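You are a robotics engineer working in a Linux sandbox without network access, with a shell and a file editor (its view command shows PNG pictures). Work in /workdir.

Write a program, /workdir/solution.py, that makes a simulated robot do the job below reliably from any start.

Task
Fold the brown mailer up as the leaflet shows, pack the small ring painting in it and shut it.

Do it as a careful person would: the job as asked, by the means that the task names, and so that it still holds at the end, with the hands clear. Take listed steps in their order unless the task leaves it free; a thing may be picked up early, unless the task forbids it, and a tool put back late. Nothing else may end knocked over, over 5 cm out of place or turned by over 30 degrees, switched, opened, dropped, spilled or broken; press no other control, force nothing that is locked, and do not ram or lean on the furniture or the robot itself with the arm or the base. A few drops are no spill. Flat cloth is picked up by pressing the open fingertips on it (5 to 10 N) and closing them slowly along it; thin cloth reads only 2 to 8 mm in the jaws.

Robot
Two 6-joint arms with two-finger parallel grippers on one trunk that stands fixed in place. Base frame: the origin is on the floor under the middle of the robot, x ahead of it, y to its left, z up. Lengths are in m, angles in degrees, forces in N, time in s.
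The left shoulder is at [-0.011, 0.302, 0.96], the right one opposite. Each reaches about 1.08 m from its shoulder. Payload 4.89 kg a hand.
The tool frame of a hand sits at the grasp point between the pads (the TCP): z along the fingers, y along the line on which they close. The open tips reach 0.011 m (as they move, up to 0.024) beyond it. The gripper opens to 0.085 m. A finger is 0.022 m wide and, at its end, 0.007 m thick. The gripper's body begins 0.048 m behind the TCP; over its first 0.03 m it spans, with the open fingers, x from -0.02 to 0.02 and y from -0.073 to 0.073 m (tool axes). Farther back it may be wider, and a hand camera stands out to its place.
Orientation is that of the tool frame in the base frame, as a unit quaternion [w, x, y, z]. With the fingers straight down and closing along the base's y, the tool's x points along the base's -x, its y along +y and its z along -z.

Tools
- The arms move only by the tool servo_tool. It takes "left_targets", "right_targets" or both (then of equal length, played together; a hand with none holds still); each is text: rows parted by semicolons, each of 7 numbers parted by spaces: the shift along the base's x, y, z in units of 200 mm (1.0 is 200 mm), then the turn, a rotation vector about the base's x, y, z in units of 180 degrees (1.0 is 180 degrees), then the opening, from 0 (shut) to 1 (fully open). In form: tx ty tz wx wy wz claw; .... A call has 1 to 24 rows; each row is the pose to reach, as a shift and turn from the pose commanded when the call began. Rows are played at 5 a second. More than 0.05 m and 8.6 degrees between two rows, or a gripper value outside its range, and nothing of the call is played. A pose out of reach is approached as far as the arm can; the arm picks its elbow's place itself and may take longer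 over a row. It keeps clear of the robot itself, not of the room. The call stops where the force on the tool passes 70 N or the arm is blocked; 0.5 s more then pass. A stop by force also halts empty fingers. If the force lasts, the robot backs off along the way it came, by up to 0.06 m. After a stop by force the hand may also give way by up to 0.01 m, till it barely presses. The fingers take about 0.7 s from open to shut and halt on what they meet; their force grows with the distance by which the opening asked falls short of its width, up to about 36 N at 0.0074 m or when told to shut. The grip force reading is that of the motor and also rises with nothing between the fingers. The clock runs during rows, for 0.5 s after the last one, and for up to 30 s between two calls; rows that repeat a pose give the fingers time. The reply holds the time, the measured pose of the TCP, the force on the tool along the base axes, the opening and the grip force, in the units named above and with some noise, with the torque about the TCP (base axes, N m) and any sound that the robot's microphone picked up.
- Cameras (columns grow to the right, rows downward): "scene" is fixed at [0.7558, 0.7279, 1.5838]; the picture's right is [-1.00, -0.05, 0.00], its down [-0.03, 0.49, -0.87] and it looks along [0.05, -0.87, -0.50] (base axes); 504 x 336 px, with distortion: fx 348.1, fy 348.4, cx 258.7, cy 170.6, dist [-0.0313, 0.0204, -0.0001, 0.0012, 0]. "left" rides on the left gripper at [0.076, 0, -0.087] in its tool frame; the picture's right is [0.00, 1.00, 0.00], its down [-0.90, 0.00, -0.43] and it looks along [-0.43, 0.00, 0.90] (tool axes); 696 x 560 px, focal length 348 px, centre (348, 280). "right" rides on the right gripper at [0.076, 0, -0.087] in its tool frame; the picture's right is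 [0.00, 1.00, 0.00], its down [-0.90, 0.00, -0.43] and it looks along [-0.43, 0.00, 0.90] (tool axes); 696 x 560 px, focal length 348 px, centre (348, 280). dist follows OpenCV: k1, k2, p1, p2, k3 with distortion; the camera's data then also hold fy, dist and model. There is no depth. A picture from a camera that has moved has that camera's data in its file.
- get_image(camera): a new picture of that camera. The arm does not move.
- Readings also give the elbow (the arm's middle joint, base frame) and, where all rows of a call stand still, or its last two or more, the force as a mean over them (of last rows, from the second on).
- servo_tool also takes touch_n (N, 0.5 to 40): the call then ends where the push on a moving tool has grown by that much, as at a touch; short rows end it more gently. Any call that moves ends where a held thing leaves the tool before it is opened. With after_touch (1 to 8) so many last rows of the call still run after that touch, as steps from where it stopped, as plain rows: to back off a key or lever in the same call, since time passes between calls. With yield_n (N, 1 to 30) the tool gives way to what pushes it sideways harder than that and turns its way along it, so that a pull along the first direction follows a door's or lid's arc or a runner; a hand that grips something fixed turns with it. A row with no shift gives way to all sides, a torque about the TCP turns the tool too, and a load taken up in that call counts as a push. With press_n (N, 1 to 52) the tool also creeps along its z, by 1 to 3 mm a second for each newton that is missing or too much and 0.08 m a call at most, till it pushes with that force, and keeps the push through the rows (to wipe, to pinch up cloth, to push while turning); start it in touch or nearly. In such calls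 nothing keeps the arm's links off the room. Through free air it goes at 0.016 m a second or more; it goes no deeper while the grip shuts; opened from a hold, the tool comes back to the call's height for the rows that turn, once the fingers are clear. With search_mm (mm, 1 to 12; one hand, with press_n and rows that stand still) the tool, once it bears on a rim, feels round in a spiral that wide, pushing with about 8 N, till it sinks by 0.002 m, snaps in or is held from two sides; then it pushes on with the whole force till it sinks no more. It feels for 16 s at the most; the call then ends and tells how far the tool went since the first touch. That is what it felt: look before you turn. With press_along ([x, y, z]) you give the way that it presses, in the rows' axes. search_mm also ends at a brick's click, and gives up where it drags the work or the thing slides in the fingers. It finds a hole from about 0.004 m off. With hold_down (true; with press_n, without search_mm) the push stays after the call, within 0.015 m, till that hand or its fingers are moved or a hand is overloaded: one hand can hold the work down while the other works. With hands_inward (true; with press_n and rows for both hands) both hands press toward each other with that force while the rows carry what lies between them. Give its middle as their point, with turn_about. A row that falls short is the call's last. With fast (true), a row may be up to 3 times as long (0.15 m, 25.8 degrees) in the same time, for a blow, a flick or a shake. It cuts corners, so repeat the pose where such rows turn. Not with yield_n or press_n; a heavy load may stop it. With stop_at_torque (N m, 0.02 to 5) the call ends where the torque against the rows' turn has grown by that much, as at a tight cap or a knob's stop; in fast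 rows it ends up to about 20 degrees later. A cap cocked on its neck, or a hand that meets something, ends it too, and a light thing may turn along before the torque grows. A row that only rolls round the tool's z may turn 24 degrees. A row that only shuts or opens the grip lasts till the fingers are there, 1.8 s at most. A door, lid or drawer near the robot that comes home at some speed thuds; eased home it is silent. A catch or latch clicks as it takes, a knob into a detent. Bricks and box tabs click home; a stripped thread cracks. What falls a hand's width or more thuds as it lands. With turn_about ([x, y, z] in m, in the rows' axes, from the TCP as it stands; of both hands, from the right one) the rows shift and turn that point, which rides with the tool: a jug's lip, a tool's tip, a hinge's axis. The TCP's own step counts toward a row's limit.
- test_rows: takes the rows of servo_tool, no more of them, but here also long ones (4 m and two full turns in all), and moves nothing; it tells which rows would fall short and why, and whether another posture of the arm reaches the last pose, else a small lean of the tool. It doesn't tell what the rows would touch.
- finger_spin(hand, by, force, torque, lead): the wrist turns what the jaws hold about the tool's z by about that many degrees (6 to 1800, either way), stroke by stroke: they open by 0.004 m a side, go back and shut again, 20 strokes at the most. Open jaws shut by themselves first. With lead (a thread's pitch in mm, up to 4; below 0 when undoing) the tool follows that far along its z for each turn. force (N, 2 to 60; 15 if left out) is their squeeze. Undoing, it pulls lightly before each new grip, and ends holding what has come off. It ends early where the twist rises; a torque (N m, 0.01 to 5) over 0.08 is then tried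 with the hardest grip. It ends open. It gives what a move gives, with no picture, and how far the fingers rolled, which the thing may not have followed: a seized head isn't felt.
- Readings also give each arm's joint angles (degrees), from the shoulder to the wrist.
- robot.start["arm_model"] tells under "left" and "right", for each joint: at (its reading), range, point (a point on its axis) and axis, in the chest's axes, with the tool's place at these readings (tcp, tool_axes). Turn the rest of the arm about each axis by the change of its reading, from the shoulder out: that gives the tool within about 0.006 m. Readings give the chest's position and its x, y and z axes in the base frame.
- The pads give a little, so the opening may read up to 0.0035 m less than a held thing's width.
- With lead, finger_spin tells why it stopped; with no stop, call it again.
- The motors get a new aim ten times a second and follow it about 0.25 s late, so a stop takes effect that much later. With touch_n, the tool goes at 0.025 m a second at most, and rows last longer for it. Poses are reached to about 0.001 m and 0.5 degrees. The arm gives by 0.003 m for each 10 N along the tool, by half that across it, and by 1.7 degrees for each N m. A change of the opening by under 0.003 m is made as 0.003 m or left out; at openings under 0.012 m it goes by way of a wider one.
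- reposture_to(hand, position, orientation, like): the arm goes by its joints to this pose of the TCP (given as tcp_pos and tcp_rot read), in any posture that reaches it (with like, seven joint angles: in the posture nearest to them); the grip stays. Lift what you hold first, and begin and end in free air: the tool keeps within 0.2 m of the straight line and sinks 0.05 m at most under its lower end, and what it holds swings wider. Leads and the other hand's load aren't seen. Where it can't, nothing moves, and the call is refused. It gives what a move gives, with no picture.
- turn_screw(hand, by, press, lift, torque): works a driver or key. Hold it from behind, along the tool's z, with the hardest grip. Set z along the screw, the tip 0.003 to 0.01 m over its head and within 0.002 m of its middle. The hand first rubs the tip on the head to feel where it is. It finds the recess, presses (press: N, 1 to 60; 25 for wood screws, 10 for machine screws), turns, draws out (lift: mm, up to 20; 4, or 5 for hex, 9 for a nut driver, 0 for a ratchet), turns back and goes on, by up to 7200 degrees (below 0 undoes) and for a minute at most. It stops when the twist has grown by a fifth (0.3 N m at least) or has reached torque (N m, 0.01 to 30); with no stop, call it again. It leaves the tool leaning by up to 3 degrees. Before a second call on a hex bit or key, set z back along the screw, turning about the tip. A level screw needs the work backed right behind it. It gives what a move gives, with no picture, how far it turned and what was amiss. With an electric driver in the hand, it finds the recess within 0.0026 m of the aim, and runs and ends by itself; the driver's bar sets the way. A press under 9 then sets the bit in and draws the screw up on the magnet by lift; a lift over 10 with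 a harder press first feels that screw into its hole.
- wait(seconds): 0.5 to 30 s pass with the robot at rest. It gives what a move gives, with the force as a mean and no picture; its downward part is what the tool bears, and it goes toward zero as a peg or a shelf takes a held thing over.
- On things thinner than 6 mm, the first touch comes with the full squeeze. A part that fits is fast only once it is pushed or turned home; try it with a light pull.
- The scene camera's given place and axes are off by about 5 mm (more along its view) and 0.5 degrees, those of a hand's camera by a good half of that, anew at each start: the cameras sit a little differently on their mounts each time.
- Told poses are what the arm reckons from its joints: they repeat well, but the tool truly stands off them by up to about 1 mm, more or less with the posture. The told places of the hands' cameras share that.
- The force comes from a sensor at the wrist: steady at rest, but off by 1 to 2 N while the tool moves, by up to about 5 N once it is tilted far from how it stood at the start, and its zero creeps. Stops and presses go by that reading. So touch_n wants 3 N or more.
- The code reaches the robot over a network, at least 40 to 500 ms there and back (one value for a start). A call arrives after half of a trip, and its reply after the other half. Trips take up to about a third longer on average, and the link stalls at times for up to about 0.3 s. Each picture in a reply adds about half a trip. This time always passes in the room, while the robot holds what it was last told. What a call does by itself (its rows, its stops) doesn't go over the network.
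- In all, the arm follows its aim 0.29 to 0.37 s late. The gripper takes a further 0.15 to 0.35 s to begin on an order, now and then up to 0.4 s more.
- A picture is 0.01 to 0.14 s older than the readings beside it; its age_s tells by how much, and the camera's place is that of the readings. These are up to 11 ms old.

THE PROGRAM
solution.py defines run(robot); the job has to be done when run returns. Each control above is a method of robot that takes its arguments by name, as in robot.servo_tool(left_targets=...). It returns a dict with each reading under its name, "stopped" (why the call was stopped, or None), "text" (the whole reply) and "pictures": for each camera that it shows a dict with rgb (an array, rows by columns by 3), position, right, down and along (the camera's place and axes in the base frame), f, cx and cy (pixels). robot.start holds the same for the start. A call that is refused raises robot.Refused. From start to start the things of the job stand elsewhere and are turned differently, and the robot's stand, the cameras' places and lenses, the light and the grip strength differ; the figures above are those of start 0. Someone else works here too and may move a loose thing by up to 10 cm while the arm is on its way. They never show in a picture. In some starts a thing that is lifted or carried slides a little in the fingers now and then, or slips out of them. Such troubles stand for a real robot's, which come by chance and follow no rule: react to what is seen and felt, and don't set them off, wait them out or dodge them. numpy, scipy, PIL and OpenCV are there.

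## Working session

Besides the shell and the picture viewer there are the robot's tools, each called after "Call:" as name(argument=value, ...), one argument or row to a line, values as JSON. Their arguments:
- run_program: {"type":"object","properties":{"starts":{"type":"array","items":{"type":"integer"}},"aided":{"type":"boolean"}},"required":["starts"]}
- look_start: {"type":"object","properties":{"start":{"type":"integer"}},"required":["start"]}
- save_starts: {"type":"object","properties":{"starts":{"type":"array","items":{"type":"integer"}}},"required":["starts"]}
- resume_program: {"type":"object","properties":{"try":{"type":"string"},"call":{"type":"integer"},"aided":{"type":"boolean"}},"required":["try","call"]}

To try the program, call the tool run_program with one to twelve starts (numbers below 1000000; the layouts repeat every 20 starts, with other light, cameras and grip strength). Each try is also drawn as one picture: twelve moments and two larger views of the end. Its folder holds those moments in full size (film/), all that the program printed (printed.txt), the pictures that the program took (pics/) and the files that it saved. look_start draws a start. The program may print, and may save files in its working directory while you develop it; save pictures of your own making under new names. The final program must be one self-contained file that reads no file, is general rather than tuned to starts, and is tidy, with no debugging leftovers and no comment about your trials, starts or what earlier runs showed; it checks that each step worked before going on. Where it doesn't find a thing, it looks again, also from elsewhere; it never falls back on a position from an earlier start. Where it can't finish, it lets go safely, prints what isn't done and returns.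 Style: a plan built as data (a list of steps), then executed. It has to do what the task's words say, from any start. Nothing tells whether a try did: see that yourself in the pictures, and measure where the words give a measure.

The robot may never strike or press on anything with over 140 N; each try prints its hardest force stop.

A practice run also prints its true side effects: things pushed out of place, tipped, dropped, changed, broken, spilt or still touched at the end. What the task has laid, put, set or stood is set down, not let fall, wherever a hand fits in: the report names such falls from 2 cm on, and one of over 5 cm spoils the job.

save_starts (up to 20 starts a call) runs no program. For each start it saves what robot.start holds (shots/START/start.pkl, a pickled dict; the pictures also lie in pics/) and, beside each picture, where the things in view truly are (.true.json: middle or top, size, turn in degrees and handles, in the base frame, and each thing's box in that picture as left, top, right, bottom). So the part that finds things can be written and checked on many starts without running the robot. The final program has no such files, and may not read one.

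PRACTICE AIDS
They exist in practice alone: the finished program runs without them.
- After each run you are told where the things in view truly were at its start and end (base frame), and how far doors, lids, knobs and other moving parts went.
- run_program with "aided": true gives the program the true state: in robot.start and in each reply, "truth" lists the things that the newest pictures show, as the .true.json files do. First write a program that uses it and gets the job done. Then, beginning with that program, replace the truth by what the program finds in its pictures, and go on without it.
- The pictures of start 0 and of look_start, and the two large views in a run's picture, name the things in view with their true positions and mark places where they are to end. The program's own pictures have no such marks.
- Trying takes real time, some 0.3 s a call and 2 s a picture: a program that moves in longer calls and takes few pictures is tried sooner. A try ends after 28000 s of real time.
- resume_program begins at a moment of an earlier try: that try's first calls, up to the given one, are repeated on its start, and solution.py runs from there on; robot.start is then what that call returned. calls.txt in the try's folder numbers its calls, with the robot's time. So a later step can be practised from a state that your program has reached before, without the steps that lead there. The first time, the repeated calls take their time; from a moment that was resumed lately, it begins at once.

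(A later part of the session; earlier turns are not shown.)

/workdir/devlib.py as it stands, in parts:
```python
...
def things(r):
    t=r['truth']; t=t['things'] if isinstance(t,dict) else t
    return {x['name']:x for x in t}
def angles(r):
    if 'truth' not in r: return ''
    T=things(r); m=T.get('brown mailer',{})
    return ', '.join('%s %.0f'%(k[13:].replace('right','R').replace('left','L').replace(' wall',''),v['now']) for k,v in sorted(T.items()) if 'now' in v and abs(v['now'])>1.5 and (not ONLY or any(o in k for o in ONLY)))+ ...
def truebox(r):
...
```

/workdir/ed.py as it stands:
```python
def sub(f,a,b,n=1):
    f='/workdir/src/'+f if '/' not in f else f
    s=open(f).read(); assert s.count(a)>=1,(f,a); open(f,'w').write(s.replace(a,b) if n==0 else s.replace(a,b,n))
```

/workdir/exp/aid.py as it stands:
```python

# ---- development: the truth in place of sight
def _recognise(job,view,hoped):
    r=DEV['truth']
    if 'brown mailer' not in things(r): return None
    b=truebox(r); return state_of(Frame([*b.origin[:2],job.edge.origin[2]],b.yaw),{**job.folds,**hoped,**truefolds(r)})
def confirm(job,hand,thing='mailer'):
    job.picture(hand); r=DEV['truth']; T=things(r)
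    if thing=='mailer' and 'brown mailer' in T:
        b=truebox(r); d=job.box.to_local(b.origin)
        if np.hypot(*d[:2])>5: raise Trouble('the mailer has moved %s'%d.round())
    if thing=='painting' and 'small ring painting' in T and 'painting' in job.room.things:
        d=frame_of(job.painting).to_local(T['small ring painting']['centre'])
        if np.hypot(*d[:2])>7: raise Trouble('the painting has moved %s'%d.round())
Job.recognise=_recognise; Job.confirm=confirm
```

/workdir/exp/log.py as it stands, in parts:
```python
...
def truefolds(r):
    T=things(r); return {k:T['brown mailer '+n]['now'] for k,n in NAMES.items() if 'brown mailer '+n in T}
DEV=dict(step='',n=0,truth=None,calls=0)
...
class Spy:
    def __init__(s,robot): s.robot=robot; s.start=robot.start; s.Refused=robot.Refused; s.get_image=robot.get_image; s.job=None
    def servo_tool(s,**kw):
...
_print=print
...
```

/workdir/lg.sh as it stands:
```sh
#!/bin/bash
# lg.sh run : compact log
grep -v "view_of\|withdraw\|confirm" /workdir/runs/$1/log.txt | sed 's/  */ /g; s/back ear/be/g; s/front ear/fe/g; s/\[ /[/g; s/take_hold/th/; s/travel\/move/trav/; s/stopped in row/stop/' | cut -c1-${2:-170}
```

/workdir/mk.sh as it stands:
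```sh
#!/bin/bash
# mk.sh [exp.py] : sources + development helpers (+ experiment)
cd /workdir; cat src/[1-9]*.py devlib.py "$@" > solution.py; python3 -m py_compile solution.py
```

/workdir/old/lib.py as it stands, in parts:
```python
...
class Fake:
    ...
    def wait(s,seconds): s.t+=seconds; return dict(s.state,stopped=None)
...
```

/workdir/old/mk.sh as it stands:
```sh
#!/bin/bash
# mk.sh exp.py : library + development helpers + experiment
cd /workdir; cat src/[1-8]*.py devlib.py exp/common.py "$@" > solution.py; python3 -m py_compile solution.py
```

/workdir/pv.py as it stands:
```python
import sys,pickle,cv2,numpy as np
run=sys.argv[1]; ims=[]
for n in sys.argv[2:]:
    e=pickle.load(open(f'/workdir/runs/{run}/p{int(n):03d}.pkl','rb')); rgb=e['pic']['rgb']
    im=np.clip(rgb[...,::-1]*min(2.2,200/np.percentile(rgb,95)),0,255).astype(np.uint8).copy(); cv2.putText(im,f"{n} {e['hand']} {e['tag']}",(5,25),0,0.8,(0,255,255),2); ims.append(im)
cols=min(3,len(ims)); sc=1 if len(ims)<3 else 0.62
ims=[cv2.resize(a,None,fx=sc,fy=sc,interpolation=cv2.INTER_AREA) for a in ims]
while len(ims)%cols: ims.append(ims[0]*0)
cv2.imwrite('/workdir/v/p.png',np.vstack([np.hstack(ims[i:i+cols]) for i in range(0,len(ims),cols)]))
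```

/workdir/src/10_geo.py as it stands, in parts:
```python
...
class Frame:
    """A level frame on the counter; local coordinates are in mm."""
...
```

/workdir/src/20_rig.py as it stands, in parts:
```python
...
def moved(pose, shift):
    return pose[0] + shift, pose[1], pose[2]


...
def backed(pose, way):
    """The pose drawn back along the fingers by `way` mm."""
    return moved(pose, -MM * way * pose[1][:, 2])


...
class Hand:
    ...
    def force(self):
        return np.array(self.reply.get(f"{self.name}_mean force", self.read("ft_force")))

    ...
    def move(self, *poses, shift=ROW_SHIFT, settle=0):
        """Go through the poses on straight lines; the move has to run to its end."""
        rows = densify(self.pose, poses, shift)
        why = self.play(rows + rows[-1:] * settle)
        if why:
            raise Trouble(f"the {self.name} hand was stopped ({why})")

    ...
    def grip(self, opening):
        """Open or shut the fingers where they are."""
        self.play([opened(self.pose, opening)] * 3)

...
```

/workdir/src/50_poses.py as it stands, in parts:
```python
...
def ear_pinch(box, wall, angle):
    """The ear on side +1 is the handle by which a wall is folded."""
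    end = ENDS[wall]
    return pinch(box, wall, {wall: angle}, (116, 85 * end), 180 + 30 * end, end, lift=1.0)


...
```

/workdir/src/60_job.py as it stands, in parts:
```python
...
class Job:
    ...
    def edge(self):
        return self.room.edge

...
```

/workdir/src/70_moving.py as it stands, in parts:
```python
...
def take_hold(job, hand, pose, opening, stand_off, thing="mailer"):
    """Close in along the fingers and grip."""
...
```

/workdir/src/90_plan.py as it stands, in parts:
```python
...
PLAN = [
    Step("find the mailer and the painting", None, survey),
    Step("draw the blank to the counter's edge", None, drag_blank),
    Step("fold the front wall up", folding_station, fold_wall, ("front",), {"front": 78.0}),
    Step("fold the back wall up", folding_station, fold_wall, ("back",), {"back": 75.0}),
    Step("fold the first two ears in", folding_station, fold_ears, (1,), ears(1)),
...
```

```bash
cd /workdir && ./py pv.py 075_start10 21 22
```

```text
(no output)
```

View /workdir/v/p.png

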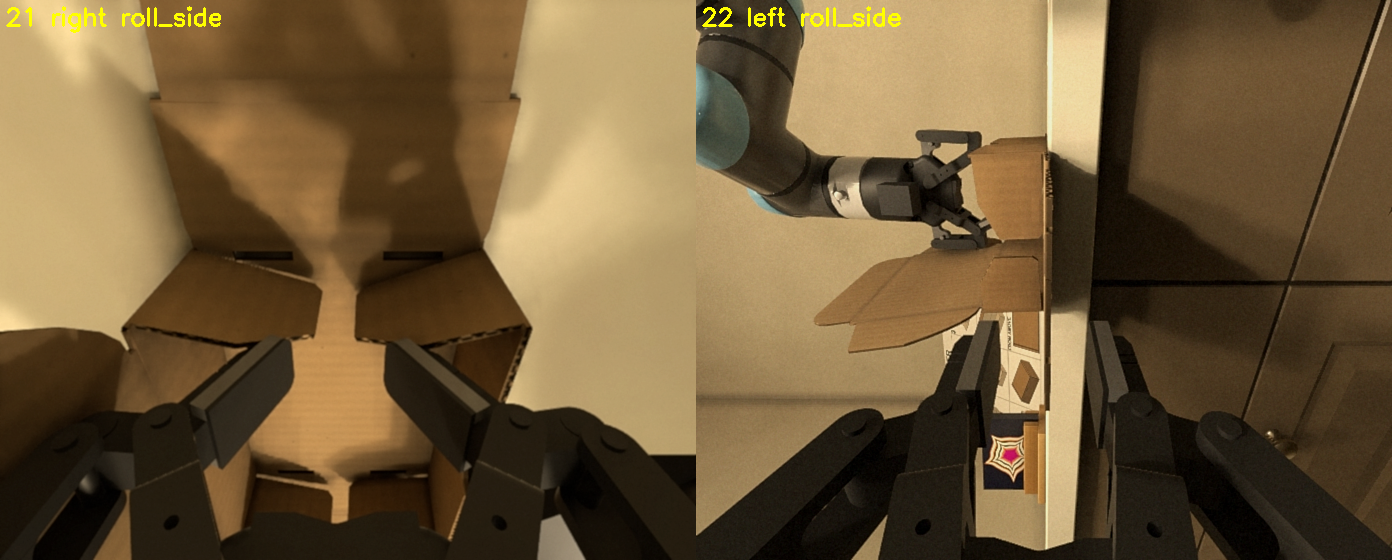

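```bash
cd /workdir && grep STEP runs/072_start10/log.txt; for s in 8 13 0 10; do grep "pic .* look" runs/072_start$s/log.txt | tail -n 3 | cut -c1-150; done; cat > exp/x.py <<'E'
TRIES=1
DEV.update(resume=('072_start10',3),stop=4)
def peek(job,tag):
    r=job.robot.get_image(camera='right'); T=things(r); T.update(things(job.robot.get_image(camera='left'))); _print(tag,angles({'truth':list(T.values())}),job.left.force.round(1))
def fold_wall(job, wall):
    hand, box, start = job.left, job.box, 0.0
    for top,dwell in ((143,0),(143,0),(143,12),(147,0),(152,0)):
        take_hold(job, hand, ear_pinch(box, wall, start), 36, 70)
        hand.move(*[ear_pinch(box, wall, angle) for angle in np.linspace(start, top, 20)[1:]], settle=5)
        peek(job,'top')
        if dwell: job.robot.wait(seconds=dwell)
        hand.move(*[ear_pinch(box, wall, angle) for angle in np.linspace(top, 80, 9)[1:]])
        hand.grip(25)
        hand.move(backed(hand.pose, 60))
        peek(job,'rest %d %d'%(top,dwell))
        r=job.robot.get_image(camera='right'); start=truefolds(r).get('back',60); b=truebox(r); box=job.box=Frame([*b.origin[:2],job.edge.origin[2]],b.yaw)
PLAN[3]=PLAN[3]._replace(action=fold_wall)
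E
./mk.sh exp/log.py exp/aid.py exp/x.py
```

```text
STEP 0 find the mailer and the painting calls 0
STEP 1 draw the blank to the counter's edge calls 12
STEP 2 fold the front wall up calls 24
STEP 3 fold the back wall up calls 46
STEP 4 fold the first two ears in calls 57
STEP 5 fold the other two ears in calls 76
STEP 6 roll the first side wall over and lock it calls 107
 pic 11 right look back 72, front 75, R outer -2 ([0.726, -0.188, 0.912], 135.0, 0) 
 pic 13 right look back 67, front 70, R back ear 77, R front ear 76, R outer -2 ([0.726, -0.188, 0.912], 135.0, 0) 
 pic 14 right look back 67, front 70, R back ear 77, R front ear 76, R outer -2 ([0.726, -0.188, 0.912], 135.0, 0) 
 pic 11 right look back 74, front 76, R outer -2 ([0.733, -0.183, 0.912], 136.0, 0) 
 pic 13 right look back 68, front 74, R back ear 78, R front ear 79, R outer -2 ([0.734, -0.183, 0.912], 136.0, 0) 
 pic 14 right look back 68, front 74, R back ear 78, R front ear 79, R outer -2 ([0.734, -0.183, 0.912], 136.0, 0) 
 pic 11 right look back 72, front 75, R outer -2 ([0.737, -0.179, 0.913], 135.0, 0) 
 pic 13 right look back 68, front 72, R back ear 77, R front ear 77, R outer -2 ([0.738, -0.179, 0.912], 135.0, 0) 
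 pic 14 right look back 68, front 72, R back ear 77, R front ear 77, R outer -2 ([0.738, -0.179, 0.912], 135.0, 0) 
 pic 19 right look back 57, front 72, L back ear 73, L front ear 79, R back ear 77, R front ear 77 ([0.688, -0.297, 0.912], -45.0, 0) 
 pic 21 right look back 82, front 81, L back ear 90, L front ear 90, L inner 124, L outer 90, L top 43, R back ear 51, R front ear 42 ([0.596, -0.2, 0
 pic 22 right look  ([0.453, 0.013, 0.062], 157.0, 80) 
```

```bash
cd /workdir && grep "pic .* look\|STEP" runs/072_start10/log.txt | cut -c1-170; ./lg.sh 072_start10 150 | awk '/STEP 3/,/STEP 6/' | grep -v "pic"
```

```text
STEP 0 find the mailer and the painting calls 0
 pic 4 right look_for_painting  [[1.006, -0.042, 0.967], -121.0, 90]
 pic 5 right look_for_painting  [[1.006, -0.042, 0.967], -121.0, 90]
STEP 1 draw the blank to the counter's edge calls 12
 pic 7 right look  ([0.713, -0.325, 0.913], 136.0, 0) 
STEP 2 fold the front wall up calls 24
 pic 9 right look  ([0.687, -0.296, 0.913], 135.0, 0) 
 pic 11 right look front 76, R outer -2 ([0.687, -0.297, 0.913], 136.0, 0) 
STEP 3 fold the back wall up calls 46
 pic 13 right look back 73, front 76, R outer -2 ([0.686, -0.3, 0.912], 135.0, 0) 
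STEP 4 fold the first two ears in calls 57
 pic 15 right look back 69, front 72, R back ear 77, R front ear 77, R outer -2 ([0.687, -0.3, 0.912], 135.0, 0) 
STEP 5 fold the other two ears in calls 76
 pic 17 right look back 62, front 72, R back ear 77, R front ear 77 ([0.688, -0.297, 0.912], -45.0, 0) 
 pic 19 right look back 57, front 72, L back ear 73, L front ear 79, R back ear 77, R front ear 77 ([0.688, -0.297, 0.912], -45.0, 0) 
STEP 6 roll the first side wall over and lock it calls 107
 pic 21 right look back 82, front 81, L back ear 90, L front ear 90, L inner 124, L outer 90, L top 43, R back ear 51, R front ear 42 ([0.596, -0.2, 0.984], -45.0, 11) 
 pic 22 right look  ([0.453, 0.013, 0.062], 157.0, 80) 
STEP 3 fold the back wall up calls 46
 47 t98 l th/trav [177.7 120.5 2.9] w36.0 [0.9 0.6 2.5] 
 49 t102 l th/approach/touch [116.5 84.9 2.9] w36.0 [1.4 0.6 2.2] 
 50 t104 l fold_wall/th/grip [115.5 84.3 2.8] w2.9 [1.4 0.7 2.3] 
 51 t110 l fold_wall/move [117. 42.2 19.8] w3.6 [3.7 0.4 8.1] 
 52 t111 l fold_wall/move [116.9 42.1 19.6] w3.1 [3.6 -0.3 7.2] 
 53 t113 l fold_wall/move [115.6 63.1 26.3] w2.9 [0.1 -0.5 1.5] 
 54 t115 l fold_wall/grip [115.8 63.1 26.5] w24.7 [0.6 -0.5 1.1] 
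 55 t117 l fold_wall/move [217.2 65.1 56. ] w24.7 [0.2 0.4 0.8] 
STEP 4 fold the first two ears in calls 57
 58 t124 r press_floor/trav [-18. 3.7 182. ] w0.0 [0.9 -0.7 0.6] 
 59 t126 r press_floor/trav [-38.1 -10.4 150.1] w0.0 [1. -0.7 1.1] 
 61 t127 r hold_floor/press_floor/move [-38.3 -10.8 74.8] w0.0 [1.2 -0.4 0.5] 
 62 t131 r press_floor/approach/touch [-38.4 -10.4 14. ] w0.0 [0.3 -0.7 0.7] 
 63 t132 r hold_floor/press_floor/touch [-38.6 -10.7 6.3] w0.0 [0.8 -0.8 2.2] stop 1 (righ: 
 64 t134 r hold_floor/press_floor/press [-38.5 -10.7 5.7] w0.0 [3. 1. 16.8] 
 65 t140 l fold_ears/trav [106.4 23.2 12.9] w0.0 [1.3 0.1 0.9] 
 66 t144 l fold_ears/trav [62.8 27.8 12.9] w0.0 [1.3 -0.7 0.2] 
 67 t145 l fold_ears/move [187.4 27.6 12.5] w0.0 [0.6 -1. 0.4] 
 68 t151 l fold_ears/trav [62.2 -27.6 13.2] w0.0 [1. 0.2 0.5] 
 69 t152 l fold_ears/trav [62.2 -27.7 13.2] w0.0 [0.9 0.2 0.6] 
 70 t154 l fold_ears/move [186.9 -28. 13. ] w0.0 [0.1 -0.6 -0.6] 
 71 t155 l fold_ears/move [236.9 -27.5 12.6] w0.0 [0. -0.6 0.4] 
 72 t156 r leave_floor/rise/move [-38.3 -9.9 11.7] w0.0 [0.6 -0.8 0.3] 
 73 t158 r fold_ears/leave_floor/move [-37.4 -10. 142.1] w0.0 [0.7 -0.4 0. ] 
STEP 5 fold the other two ears in calls 76
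 77 t171 r th/trav [4.9 -85.6 127.7] w31.9 [1.1 1. 0.6] 
 78 t173 r th/trav [0.6 -95.9 108. ] w31.9 [1.2 0.9 0.6] 
 80 t178 r th/approach/touch [0.3 -68.7 22.4] w31.9 [1. 0.6 0.1] 
 81 t179 r stroke/th/grip [0.4 -68.5 21.6] w2.9 [1.1 0.6 0.3] 
 82 t185 r bring/stroke/move [-29.1 56.8 22.1] w2.9 [0.6 -1.6 1.7] 
 83 t186 r bring/stroke/move [2.3 64.4 21.8] w2.9 [-0.1 -1.1 -0.6] 
 84 t188 r stroke/let_go/grip [0.6 -67.2 22.3] w30.0 [0.3 1. -0.7] 
 85 t190 r stroke/let_go/move [-0.1 -94.6 107.7] w30.0 [-0.2 0.6 -1. ] 
 88 t198 r press_floor/trav [17.2 -1.3 191.3] w0.0 [-1.1 0.5 0.9] 
 89 t200 r press_floor/trav [37.7 -9.8 150. ] w0.0 [-0.8 1.1 0.9] 
 91 t202 r hold_floor/press_floor/move [38. -9.7 75. ] w0.0 [-1.1 1.1 0.8] 
 92 t205 r press_floor/approach/touch [37.8 -9.5 14.6] w0.0 [-0.7 0.7 0.7] 
 93 t206 r hold_floor/press_floor/touch [37.8 -9.3 6.4] w0.0 [-0.7 1.3 2. ] stop 1 (righ: 
 94 t208 r hold_floor/press_floor/press [37.8 -9.3 5.9] w0.0 [-2.9 -0.7 16.4] 
 95 t214 l fold_ears/trav [-194.7 85.5 77.3] w0.0 [-0.6 0.4 0.1] 
 96 t219 l fold_ears/trav [-62.6 27.6 12.9] w0.0 [-1.5 -0.2 0.4] 
 97 t221 l fold_ears/trav [-62.6 27.6 12.9] w0.0 [-1.5 -0.3 0.3] 
 98 t222 l fold_ears/move [-187.2 28. 13.1] w0.0 [0.2 0.1 0.5] 
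 99 t228 l fold_ears/trav [-62.5 -27.2 13.1] w0.0 [-1.4 1. 0.3] 
 100 t230 l fold_ears/trav [-62.5 -27.2 13.1] w0.0 [-1.3 1. 0.3] 
 101 t231 l fold_ears/move [-186.9 -27.5 13. ] w0.0 [-0.3 0.4 0.8] 
 102 t232 l fold_ears/move [-237.4 -27.6 13. ] w0.0 [-0.5 0.8 0.4] 
 103 t234 r leave_floor/rise/move [38.1 -9.2 12.9] w0.0 [-0.6 1.1 0. ] 
 104 t235 r fold_ears/leave_floor/move [37.9 -9.5 143.1] w0.0 [-1. 1. -0.3] 
STEP 6 roll the first side wall over and lock it calls 107
```

Call:
resume_program(
  try="072_start10",
  call=46,
  aided=true,
)

```text
start 10: the program crashed; ended at 154 s after 37 calls; force stops 0; side effects: art box right back ear is still touched; art box right inner is still touched; picture: runs/076_start10/film.png
truly, at the start (base frame, m): brown mailer middle [0.827, -0.442, 0.913], turned 135.0 degrees; small ring painting middle [1.006, -0.042, 0.967], turned -121.0 degrees; brown mailer inside top [0.824, -0.445, 0.914], turned 135.0 degrees; brown mailer right lid wing middle [0.631, -0.496, 0.913], turned to 0.0 degrees (shut 90.0, open 0.0); brown mailer right back ear middle [0.683, -0.421, 0.913], turned to -0.0 degrees (shut 90.0, open 0.0); brown mailer right inner wall middle [0.7, -0.316, 0.913], turned to 0.0 degrees (shut 90.0, open 0.0); brown mailer right wall top middle [0.721, -0.337, 0.913], turned to -0.0 degrees (shut 90.0, open 0.0); brown mailer right outer wall middle [0.742, -0.358, 0.913], turned to -0.0 degrees (shut 90.0, open 0.0); brown mailer lid middle [0.704, -0.566, 0.913], turned to 0.0 degrees (shut 90.0, open 0.0); brown mailer tuck flap middle [0.646, -0.625, 0.912], turned to 0.0 degrees (shut 90.0, open 0.0); brown mailer back wall middle [0.765, -0.505, 0.913], turned to -0.1 degrees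 (shut 90.0, open 0.0); brown mailer right front ear middle [0.806, -0.298, 0.913], turned to -0.0 degrees (shut 90.0, open 0.0); brown mailer left lid wing middle [0.775, -0.639, 0.913], turned to 0.0 degrees (shut 90.0, open 0.0); grey wiping cloth middle [0.483, -0.763, 0.912], its own corners [[0.277, -0.78, 0.912], [0.491, -0.963, 0.912], [0.679, -0.75, 0.912], [0.465, -0.567, 0.912]], 100% lying open
truly, at the end (base frame, m): brown mailer middle [0.685, -0.306, 0.919], turned 132.0 degrees; small ring painting middle [1.006, -0.042, 0.967], turned -121.0 degrees; brown mailer inside top [0.682, -0.308, 0.921], turned 132.0 degrees; brown mailer right back ear middle [0.574, -0.246, 0.931], turned to -4.3 degrees (shut 90.0, open 0.0); brown mailer right wall top middle [0.585, -0.194, 0.907], turned to -0.9 degrees (shut 90.0, open 0.0); brown mailer right outer wall middle [0.605, -0.216, 0.91], turned to -2.7 degrees (shut 90.0, open 0.0); brown mailer right inner wall middle [0.566, -0.173, 0.903], turned to -0.6 degrees (shut 90.0, open 0.0); brown mailer right lid wing middle [0.635, -0.208, 0.987], turned to 0.0 degrees (shut 90.0, open 0.0); brown mailer right front ear middle [0.657, -0.172, 0.934], turned to -0.7 degrees (shut 90.0, open 0.0); brown mailer back wall middle [0.653, -0.332, 0.938], turned to 139.3 degrees (shut 90.0, open 0.0); brown mailer lid middle [0.701, -0.285, 0.992], turned to -0.1 degrees (shut 90.0, open 0.0); brown mailer front wall middle [0.735, -0.259, 0.943], turned to 75.5 degrees (shut 90.0, open 0.0); brown mailer tuck flap middle [0.746, -0.24, 1.044], turned to 0.0 degrees (shut 90.0, open 0.0); brown mailer left lid wing middle [0.769, -0.359, 1.0], turned to 0.1 degrees (shut 90.0, open 0.0); brown mailer left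 back ear middle [0.729, -0.421, 0.947], turned to -7.0 degrees (shut 90.0, open 0.0); brown mailer left outer wall middle [0.764, -0.395, 0.927], turned to -1.0 degrees (shut 90.0, open 0.0)
truly, parts that move: brown mailer right lid wing turns from 90 (shut) to 0 (open) degrees: 0 at the start, 0 to 0 on the way, 0 at the end; brown mailer right back ear turns from 90 (shut) to 0 (open) degrees: -0 at the start, -4.7 to 0.1 on the way, -4.3 at the end; brown mailer right inner wall turns from 90 (shut) to 0 (open) degrees: 0 at the start, -0.6 to 0.1 on the way, -0.6 at the end; brown mailer right wall top turns from 90 (shut) to 0 (open) degrees: -0 at the start, -1 to -0 on the way, -0.9 at the end; brown mailer right outer wall turns from 90 (shut) to 0 (open) degrees: -0 at the start, -3.6 to 0.2 on the way, -2.7 at the end; brown mailer lid turns from 90 (shut) to 0 (open) degrees: 0 at the start, -0.1 to 0.1 on the way, -0.1 at the end; brown mailer tuck flap turns from 90 (shut) to 0 (open) degrees: 0 at the start, 0 to 0 on the way, 0 at the end; brown mailer back wall turns from 90 (shut) to 0 (open) degrees: -0.1 at the start, -0.1 to 139.4 on the way, 139.3 at the end
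top back 139, front 76, L back ear -7, L outer -2, R back ear -5, R outer -2 ([0.686, -0.3, 0.919], 134.0, 4) [-2.2  2.4  6.6]
rest 143 0 back 74, front 76, R outer -2 ([0.687, -0.301, 0.912], 134.0, 0) [-0.1  0.4  0.6]
top back 139, front 76, L back ear -7, R back ear -4, R outer -3 ([0.686, -0.304, 0.919], 132.0, 4) [-2.8  1.8  6.9]
rest 143 0 back 79, front 76, R outer -2 ([0.686, -0.303, 0.913], 134.0, 0) [0.4 0.8 0.6]
top back 139, front 76, L back ear -7, R back ear -4, R outer -3 ([0.685, -0.306, 0.919], 132.0, 4) [-2.6  2.   6.9]
Traceback (most recent call last):
  File "solution.py", line 1587, in run
    if not carry_out(job, step):
           ~~~~~~~~~^^^^^^^^^^^
  File "solution.py", line 1705, in <lambda>
    inner=carry_out; carry_out=lambda job,step: True if PLAN.index(step)<DEV['resume'][1] else inner(job,step)
                                                                                               ~~~~~^^^^^^^^^^
  File "solution.py", line 1689, in carry_out
    return _carry_out(job,step)
  File "solution.py", line 1572, in carry_out
    step.action(job, *step.arguments)
    ~~~~~~~~~~~^^^^^^^^^^^^^^^^^^^^^^
  File "solution.py", line 1732, in fold_wall
    if dwell: job.robot.wait(seconds=dwell)
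              ^^^^^^^^^^^^^^
AttributeError: 'Spy' object has no attribute 'wait'
```

```bash
cd /workdir && cat runs/076_start10/printed.txt | cut -c1-200
```

```text
top back 139, front 76, L back ear -7, L outer -2, R back ear -5, R outer -2 ([0.686, -0.3, 0.919], 134.0, 4) [-2.2  2.4  6.6]
rest 143 0 back 74, front 76, R outer -2 ([0.687, -0.301, 0.912], 134.0, 0) [-0.1  0.4  0.6]
top back 139, front 76, L back ear -7, R back ear -4, R outer -3 ([0.686, -0.304, 0.919], 132.0, 4) [-2.8  1.8  6.9]
rest 143 0 back 79, front 76, R outer -2 ([0.686, -0.303, 0.913], 134.0, 0) [0.4 0.8 0.6]
top back 139, front 76, L back ear -7, R back ear -4, R outer -3 ([0.685, -0.306, 0.919], 132.0, 4) [-2.6  2.   6.9]
Traceback (most recent call last):
  File "solution.py", line 1587, in run
    if not carry_out(job, step):
           ~~~~~~~~~^^^^^^^^^^^
  File "solution.py", line 1705, in <lambda>
    inner=carry_out; carry_out=lambda job,step: True if PLAN.index(step)<DEV['resume'][1] else inner(job,step)
                                                                                               ~~~~~^^^^^^^^^^
  File "solution.py", line 1689, in carry_out
    return _carry_out(job,step)
  File "solution.py", line 1572, in carry_out
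    step.action(job, *step.arguments)
    ~~~~~~~~~~~^^^^^^^^^^^^^^^^^^^^^^
  File "solution.py", line 1732, in fold_wall
    if dwell: job.robot.wait(seconds=dwell)
              ^^^^^^^^^^^^^^
AttributeError: 'Spy' object has no attribute 'wait'
```

```bash
cd /workdir && python3 - <<'E'
from ed import sub
sub('exp/log.py',"s.get_image=robot.get_image;","s.get_image=robot.get_image; s.wait=robot.wait; s.test_rows=robot.test_rows;")
E
cat > exp/x.py <<'E'
TRIES=1
DEV.update(resume=('072_start10',3),stop=4)
def peek(job,tag):
    r=job.robot.get_image(camera='right'); T=things(r); _print(tag,r.get('t'),angles({'truth':list(T.values())}),job.left.force.round(1))
def fold_wall(job, wall):
    hand, box, start = job.left, job.box, 0.0
    for top,dwell,reps in ((143,15,1),(143,0,1),(143,0,3),(143,0,3)):
        take_hold(job, hand, ear_pinch(box, wall, start), 36, 70)
        for i in range(reps):
            hand.move(*[ear_pinch(box, wall, angle) for angle in np.linspace(start, top, 12)[1:]], settle=5)
            if dwell: job.robot.wait(seconds=dwell)
            hand.move(*[ear_pinch(box, wall, angle) for angle in np.linspace(top, 80, 9)[1:]]); start=80
        hand.grip(25)
        hand.move(backed(hand.pose, 60))
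        peek(job,'rest %d %d %d'%(top,dwell,reps))
        job.robot.wait(seconds=30); peek(job,'  later')
        r=job.robot.get_image(camera='right'); start=truefolds(r).get('back',60); b=truebox(r); box=job.box=Frame([*b.origin[:2],job.edge.origin[2]],b.yaw)
PLAN[3]=PLAN[3]._replace(action=fold_wall)
E
./mk.sh exp/log.py exp/aid.py exp/x.py
```

```text
(no output)
```

Call:
resume_program(
  try="072_start10",
  call=46,
  aided=true,
)

```text
start 10: the program ran to its end; ended at 338 s after 61 calls; force stops 0; side effects: none; picture: runs/077_start10/film.png
truly, at the start (base frame, m): brown mailer middle [0.827, -0.442, 0.913], turned 135.0 degrees; small ring painting middle [1.006, -0.042, 0.967], turned -121.0 degrees; brown mailer inside top [0.824, -0.445, 0.914], turned 135.0 degrees; brown mailer right lid wing middle [0.631, -0.496, 0.913], turned to 0.0 degrees (shut 90.0, open 0.0); brown mailer right back ear middle [0.683, -0.421, 0.913], turned to -0.0 degrees (shut 90.0, open 0.0); brown mailer right inner wall middle [0.7, -0.316, 0.913], turned to 0.0 degrees (shut 90.0, open 0.0); brown mailer right wall top middle [0.721, -0.337, 0.913], turned to -0.0 degrees (shut 90.0, open 0.0); brown mailer right outer wall middle [0.742, -0.358, 0.913], turned to -0.0 degrees (shut 90.0, open 0.0); brown mailer lid middle [0.704, -0.566, 0.913], turned to 0.0 degrees (shut 90.0, open 0.0); brown mailer tuck flap middle [0.646, -0.625, 0.912], turned to 0.0 degrees (shut 90.0, open 0.0); brown mailer back wall middle [0.765, -0.505, 0.913], turned to -0.1 degrees (shut 90.0, open 0.0); brown mailer right front ear middle [0.806, -0.298, 0.913], turned to -0.0 degrees (shut 90.0, open 0.0); brown mailer left lid wing middle [0.775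, -0.639, 0.913], turned to 0.0 degrees (shut 90.0, open 0.0); grey wiping cloth middle [0.483, -0.763, 0.912], its own corners [[0.277, -0.78, 0.912], [0.491, -0.963, 0.912], [0.679, -0.75, 0.912], [0.465, -0.567, 0.912]], 100% lying open
truly, at the end (base frame, m): brown mailer middle [0.686, -0.307, 0.913], turned 133.0 degrees; small ring painting middle [1.006, -0.042, 0.967], turned -121.0 degrees; brown mailer inside top [0.683, -0.309, 0.914], turned 133.0 degrees; brown mailer right back ear middle [0.557, -0.267, 0.937], turned to -0.5 degrees (shut 90.0, open 0.0); brown mailer right lid wing middle [0.557, -0.289, 1.026], turned to 0.0 degrees (shut 90.0, open 0.0); brown mailer right inner wall middle [0.563, -0.177, 0.909], turned to -0.6 degrees (shut 90.0, open 0.0); brown mailer right wall top middle [0.583, -0.198, 0.911], turned to -0.9 degrees (shut 90.0, open 0.0); brown mailer right outer wall middle [0.603, -0.22, 0.912], turned to -1.8 degrees (shut 90.0, open 0.0); brown mailer tuck flap middle [0.616, -0.373, 1.105], turned to 0.0 degrees (shut 90.0, open 0.0); brown mailer right front ear middle [0.655, -0.175, 0.937], turned to -0.7 degrees (shut 90.0, open 0.0); brown mailer back wall middle [0.638, -0.352, 0.939], turned to 79.8 degrees (shut 90.0, open 0.0); brown mailer lid middle [0.627, -0.363, 1.024], turned to 0.1 degrees (shut 90.0, open 0.0); brown mailer front wall middle [0.735, -0.26, 0.938], turned to 75.3 degrees (shut 90.0, open 0.0); brown mailer left lid wing middle [0.696, -0.436, 1.026], turned to 0.1 degrees (shut 90.0, open 0.0); brown mailer left back ear middle [0.718, -0.437, 0.937], turned to -0.9 degrees (shut 90.0, open 0.0); brown mailer left outer wall middle [0.768, -0.394, 0.913], turned to -0.0 degrees (shut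 90.0, open 0.0)
truly, parts that move: brown mailer right lid wing turns from 90 (shut) to 0 (open) degrees: 0 at the start, 0 to 0 on the way, 0 at the end; brown mailer right back ear turns from 90 (shut) to 0 (open) degrees: -0 at the start, -6.1 to 0.2 on the way, -0.5 at the end; brown mailer right inner wall turns from 90 (shut) to 0 (open) degrees: 0 at the start, -0.6 to 0 on the way, -0.6 at the end; brown mailer right wall top turns from 90 (shut) to 0 (open) degrees: -0 at the start, -1 to -0 on the way, -0.9 at the end; brown mailer right outer wall turns from 90 (shut) to 0 (open) degrees: -0 at the start, -3.3 to -0 on the way, -1.8 at the end; brown mailer lid turns from 90 (shut) to 0 (open) degrees: 0 at the start, 0 to 0.1 on the way, 0.1 at the end; brown mailer tuck flap turns from 90 (shut) to 0 (open) degrees: 0 at the start, 0 to 0 on the way, 0 at the end; brown mailer back wall turns from 90 (shut) to 0 (open) degrees: -0.1 at the start, -0.1 to 139.8 on the way, 79.8 at the end
rest 143 15 1 None back 80, front 76, R outer -2 ([0.686, -0.299, 0.912], 135.0, 0) [-0.1  0.5  0.8]
  later None back 80, front 76, R outer -2 ([0.686, -0.299, 0.912], 135.0, 0) [-0.1  0.5  0.8]
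rest 143 0 1 None back 80, front 76, R outer -2 ([0.686, -0.302, 0.912], 134.0, 0) [0.3 0.6 0.6]
  later None back 80, front 76, R outer -2 ([0.686, -0.302, 0.912], 134.0, 0) [0.3 0.6 0.6]
rest 143 0 3 None back 80, front 75, R outer -2 ([0.686, -0.304, 0.912], 134.0, 0) [0.  0.5 0.9]
  later None back 80, front 75, R outer -2 ([0.686, -0.304, 0.912], 134.0, 0) [0.  0.5 0.9]
rest 143 0 3 None back 80, front 75, R outer -2 ([0.686, -0.307, 0.913], 133.0, 0) [-0.2  0.7  0.7]
  later None back 80, front 75, R outer -2 ([0.686, -0.307, 0.913], 133.0, 0) [-0.2  0.7  0.7]
The mailer is folded, packed and shut.
```

```bash
cd /workdir && cat > exp/x.py <<'E'
TRIES=1
DEV.update(resume=('072_start10',2),stop=4)
def peek(job,tag):
    r=job.robot.get_image(camera='right'); T=things(r); _print(tag,angles({'truth':list(T.values())}),job.left.force.round(1),'w%.1f'%job.left.width)
def fold_wall(job, wall):
    hand, box, start = job.left, job.box, 0.0
    for top in (147,151,155,159):
        take_hold(job, hand, ear_pinch(box, wall, start), 36, 70)
        hand.move(*[ear_pinch(box, wall, angle) for angle in np.linspace(start, top, 20)[1:]], settle=5)
        job.robot.wait(seconds=5); peek(job,'  top')
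        hand.move(*[ear_pinch(box, wall, angle) for angle in np.linspace(top, 92, 9)[1:]])
        hand.grip(25)
        hand.move(backed(hand.pose, 60))
        peek(job,'rest %d'%(top))
        r=job.robot.get_image(camera='right'); start=truefolds(r).get(wall,60); b=truebox(r); box=job.box=Frame([*b.origin[:2],job.edge.origin[2]],b.yaw)
    hand.move(moved(hand.pose, 0.05 * box.u))
PLAN[3]=PLAN[3]._replace(action=fold_wall)
PLAN[2]=PLAN[2]._replace(action=fold_wall)
E
./mk.sh exp/log.py exp/aid.py exp/x.py
```

```text
(no output)
```

Call:
resume_program(
  try="072_start10",
  call=24,
  aided=true,
)

```text
start 10: the program ran to its end; ended at 321 s after 133 calls; force stops 0; side effects: none; picture: runs/078_start10/film.png
truly, at the start (base frame, m): brown mailer middle [0.827, -0.442, 0.913], turned 135.0 degrees; small ring painting middle [1.006, -0.042, 0.967], turned -121.0 degrees; brown mailer inside top [0.824, -0.445, 0.914], turned 135.0 degrees; brown mailer right lid wing middle [0.631, -0.496, 0.913], turned to 0.0 degrees (shut 90.0, open 0.0); brown mailer right back ear middle [0.683, -0.421, 0.913], turned to -0.0 degrees (shut 90.0, open 0.0); brown mailer right inner wall middle [0.7, -0.316, 0.913], turned to 0.0 degrees (shut 90.0, open 0.0); brown mailer right wall top middle [0.721, -0.337, 0.913], turned to -0.0 degrees (shut 90.0, open 0.0); brown mailer right outer wall middle [0.742, -0.358, 0.913], turned to -0.0 degrees (shut 90.0, open 0.0); brown mailer lid middle [0.704, -0.566, 0.913], turned to 0.0 degrees (shut 90.0, open 0.0); brown mailer tuck flap middle [0.646, -0.625, 0.912], turned to 0.0 degrees (shut 90.0, open 0.0); brown mailer back wall middle [0.765, -0.505, 0.913], turned to -0.1 degrees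 (shut 90.0, open 0.0); brown mailer right front ear middle [0.806, -0.298, 0.913], turned to -0.0 degrees (shut 90.0, open 0.0); brown mailer left lid wing middle [0.775, -0.639, 0.913], turned to 0.0 degrees (shut 90.0, open 0.0); grey wiping cloth middle [0.483, -0.763, 0.912], its own corners [[0.277, -0.78, 0.912], [0.491, -0.963, 0.912], [0.679, -0.75, 0.912], [0.465, -0.567, 0.912]], 100% lying open
truly, at the end (base frame, m): brown mailer middle [0.684, -0.312, 0.913], turned 127.0 degrees; small ring painting middle [1.006, -0.042, 0.967], turned -121.0 degrees; brown mailer inside top [0.68, -0.314, 0.914], turned 127.0 degrees; brown mailer right inner wall middle [0.577, -0.168, 0.909], turned to -1.3 degrees (shut 90.0, open 0.0); brown mailer right back ear middle [0.559, -0.259, 0.937], turned to -9.9 degrees (shut 90.0, open 0.0); brown mailer right wall top middle [0.594, -0.191, 0.911], turned to -1.2 degrees (shut 90.0, open 0.0); brown mailer right lid wing middle [0.564, -0.274, 1.027], turned to 1.3 degrees (shut 90.0, open 0.0); brown mailer tuck flap middle [0.617, -0.361, 1.107], turned to 0.2 degrees (shut 90.0, open 0.0); brown mailer right outer wall middle [0.612, -0.215, 0.912], turned to -1.3 degrees (shut 90.0, open 0.0); brown mailer right front ear middle [0.667, -0.178, 0.938], turned to -6.2 degrees (shut 90.0, open 0.0); brown mailer lid middle [0.625, -0.355, 1.025], turned to -0.3 degrees (shut 90.0, open 0.0); brown mailer back wall middle [0.632, -0.35, 0.939], turned to 84.0 degrees (shut 90.0, open 0.0); brown mailer left lid wing middle [0.685, -0.437, 1.027], turned to 0.1 degrees (shut 90.0, open 0.0); brown mailer front wall middle [0.734, -0.274, 0.939], turned to 86.8 degrees (shut 90.0, open 0.0); brown mailer left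 back ear middle [0.695, -0.448, 0.937], turned to -17.7 degrees (shut 90.0, open 0.0); brown mailer left front ear middle [0.808, -0.364, 0.937], turned to -11.4 degrees (shut 90.0, open 0.0)
truly, parts that move: brown mailer right lid wing turns from 90 (shut) to 0 (open) degrees: 0 at the start, 0 to 2.5 on the way, 1.3 at the end; brown mailer right back ear turns from 90 (shut) to 0 (open) degrees: -0 at the start, -31.9 to 4.7 on the way, -9.9 at the end; brown mailer right inner wall turns from 90 (shut) to 0 (open) degrees: 0 at the start, -2.4 to 0 on the way, -1.3 at the end; brown mailer right wall top turns from 90 (shut) to 0 (open) degrees: -0 at the start, -2.9 to -0 on the way, -1.2 at the end; brown mailer right outer wall turns from 90 (shut) to 0 (open) degrees: -0 at the start, -3.2 to 0.5 on the way, -1.3 at the end; brown mailer lid turns from 90 (shut) to 0 (open) degrees: 0 at the start, -0.3 to 0.3 on the way, -0.3 at the end; brown mailer tuck flap turns from 90 (shut) to 0 (open) degrees: 0 at the start, 0 to 0.2 on the way, 0.2 at the end; brown mailer back wall turns from 90 (shut) to 0 (open) degrees: -0.1 at the start, -0.1 to 149.9 on the way, 84 at the end
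  top back 3, front 142, L front ear -11, L outer -2, R front ear -8, R outer -2 ([0.69, -0.296, 0.925], 138.0, 8) [-4.   5.2  9.5] w3.6
rest 147 front 83, R outer -2 ([0.691, -0.296, 0.913], 138.0, 0) [-0.5  0.3  0.3] w24.7
  top back 4, front 144, L front ear -18, R front ear -14, R outer -2 ([0.693, -0.296, 0.936], 142.0, 14) [-4.   6.8 11.2] w4.1
rest 151 front 86, L front ear -6, R outer -2 ([0.693, -0.297, 0.913], 139.0, 0) [-0.5  0.2  0.9] w24.7
  top back 5, front 147, L front ear -26, R back ear 5, R front ear -23, R lid wing 2 ([0.694, -0.295, 0.951], 144.0, 23) [-4.6  8.4 12.4] w4.8
rest 155 front 88, L front ear -11, R front ear -7 ([0.698, -0.298, 0.913], 142.0, 0) [-0.3  0.7  0.9] w24.7
  top back 3, front 142, L front ear -15, R back ear 3, R front ear -7, R inner -2, R lid wing 2, R outer -3, R top -3 ([0.699, -0.296, 0.932], 146.0, 11) [-4.3 14.3 16.4] w8.4
rest 159 front 88, L front ear -12, R front ear -6 ([0.702, -0.297, 0.913], 145.0, 0) [0.  0.4 0.6] w24.7
  top back 142, front 87, L back ear -13, L outer -2, R back ear -10, R front ear -6, R outer -2 ([0.684, -0.302, 0.926], 131.0, 9) [-4.4  3.1  9.6] w3.6
rest 147 back 82, front 87, R front ear -6, R outer -2 ([0.686, -0.298, 0.913], 135.0, 0) [0.1 0.9 0.8] w24.7
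  top back 144, front 87, L back ear -19, R back ear -16, R front ear -6, R outer -2 ([0.684, -0.302, 0.937], 130.0, 16) [-5.1  4.2  8.9] w3.6
rest 151 back 85, front 87, L back ear -7, R back ear -2, R front ear -6 ([0.687, -0.295, 0.912], 136.0, 0) [0.1 0.8 1. ] w24.7
  top back 147, front 87, L back ear -26, R back ear -23, R front ear -6, R outer -2 ([0.682, -0.3, 0.948], 130.0, 23) [-7.   3.2  8.6] w3.6
rest 155 back 87, front 87, L back ear -11, R back ear -7, R front ear -6 ([0.686, -0.304, 0.912], 132.0, 0) [0.  0.8 1.1] w24.7
  top back 150, front 87, L back ear -36, R back ear -32, R front ear -6, R outer -2 ([0.677, -0.3, 0.965], 126.0, 33) [-9.6  2.3 11.4] w4.1
rest 159 back 84, front 87, L back ear -18, R back ear -10, R front ear -6 ([0.684, -0.312, 0.913], 127.0, 0) [-0.1  0.2  0.4] w24.7
The mailer is folded, packed and shut.
```

```bash
cd /workdir && cat runs/078_start10/printed.txt | cut -c1-200
```

```text
  top back 3, front 142, L front ear -11, L outer -2, R front ear -8, R outer -2 ([0.69, -0.296, 0.925], 138.0, 8) [-4.   5.2  9.5] w3.6
rest 147 front 83, R outer -2 ([0.691, -0.296, 0.913], 138.0, 0) [-0.5  0.3  0.3] w24.7
  top back 4, front 144, L front ear -18, R front ear -14, R outer -2 ([0.693, -0.296, 0.936], 142.0, 14) [-4.   6.8 11.2] w4.1
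rest 151 front 86, L front ear -6, R outer -2 ([0.693, -0.297, 0.913], 139.0, 0) [-0.5  0.2  0.9] w24.7
  top back 5, front 147, L front ear -26, R back ear 5, R front ear -23, R lid wing 2 ([0.694, -0.295, 0.951], 144.0, 23) [-4.6  8.4 12.4] w4.8
rest 155 front 88, L front ear -11, R front ear -7 ([0.698, -0.298, 0.913], 142.0, 0) [-0.3  0.7  0.9] w24.7
  top back 3, front 142, L front ear -15, R back ear 3, R front ear -7, R inner -2, R lid wing 2, R outer -3, R top -3 ([0.699, -0.296, 0.932], 146.0, 11) [-4.3 14.3 16.4] w8.4
rest 159 front 88, L front ear -12, R front ear -6 ([0.702, -0.297, 0.913], 145.0, 0) [0.  0.4 0.6] w24.7
  top back 142, front 87, L back ear -13, L outer -2, R back ear -10, R front ear -6, R outer -2 ([0.684, -0.302, 0.926], 131.0, 9) [-4.4  3.1  9.6] w3.6
rest 147 back 82, front 87, R front ear -6, R outer -2 ([0.686, -0.298, 0.913], 135.0, 0) [0.1 0.9 0.8] w24.7
  top back 144, front 87, L back ear -19, R back ear -16, R front ear -6, R outer -2 ([0.684, -0.302, 0.937], 130.0, 16) [-5.1  4.2  8.9] w3.6
rest 151 back 85, front 87, L back ear -7, R back ear -2, R front ear -6 ([0.687, -0.295, 0.912], 136.0, 0) [0.1 0.8 1. ] w24.7
  top back 147, front 87, L back ear -26, R back ear -23, R front ear -6, R outer -2 ([0.682, -0.3, 0.948], 130.0, 23) [-7.   3.2  8.6] w3.6
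rest 155 back 87, front 87, L back ear -11, R back ear -7, R front ear -6 ([0.686, -0.304, 0.912], 132.0, 0) [0.  0.8 1.1] w24.7
  top back 150, front 87, L back ear -36, R back ear -32, R front ear -6, R outer -2 ([0.677, -0.3, 0.965], 126.0, 33) [-9.6  2.3 11.4] w4.1
rest 159 back 84, front 87, L back ear -18, R back ear -10, R front ear -6 ([0.684, -0.312, 0.913], 127.0, 0) [-0.1  0.2  0.4] w24.7
The mailer is folded, packed and shut.
```

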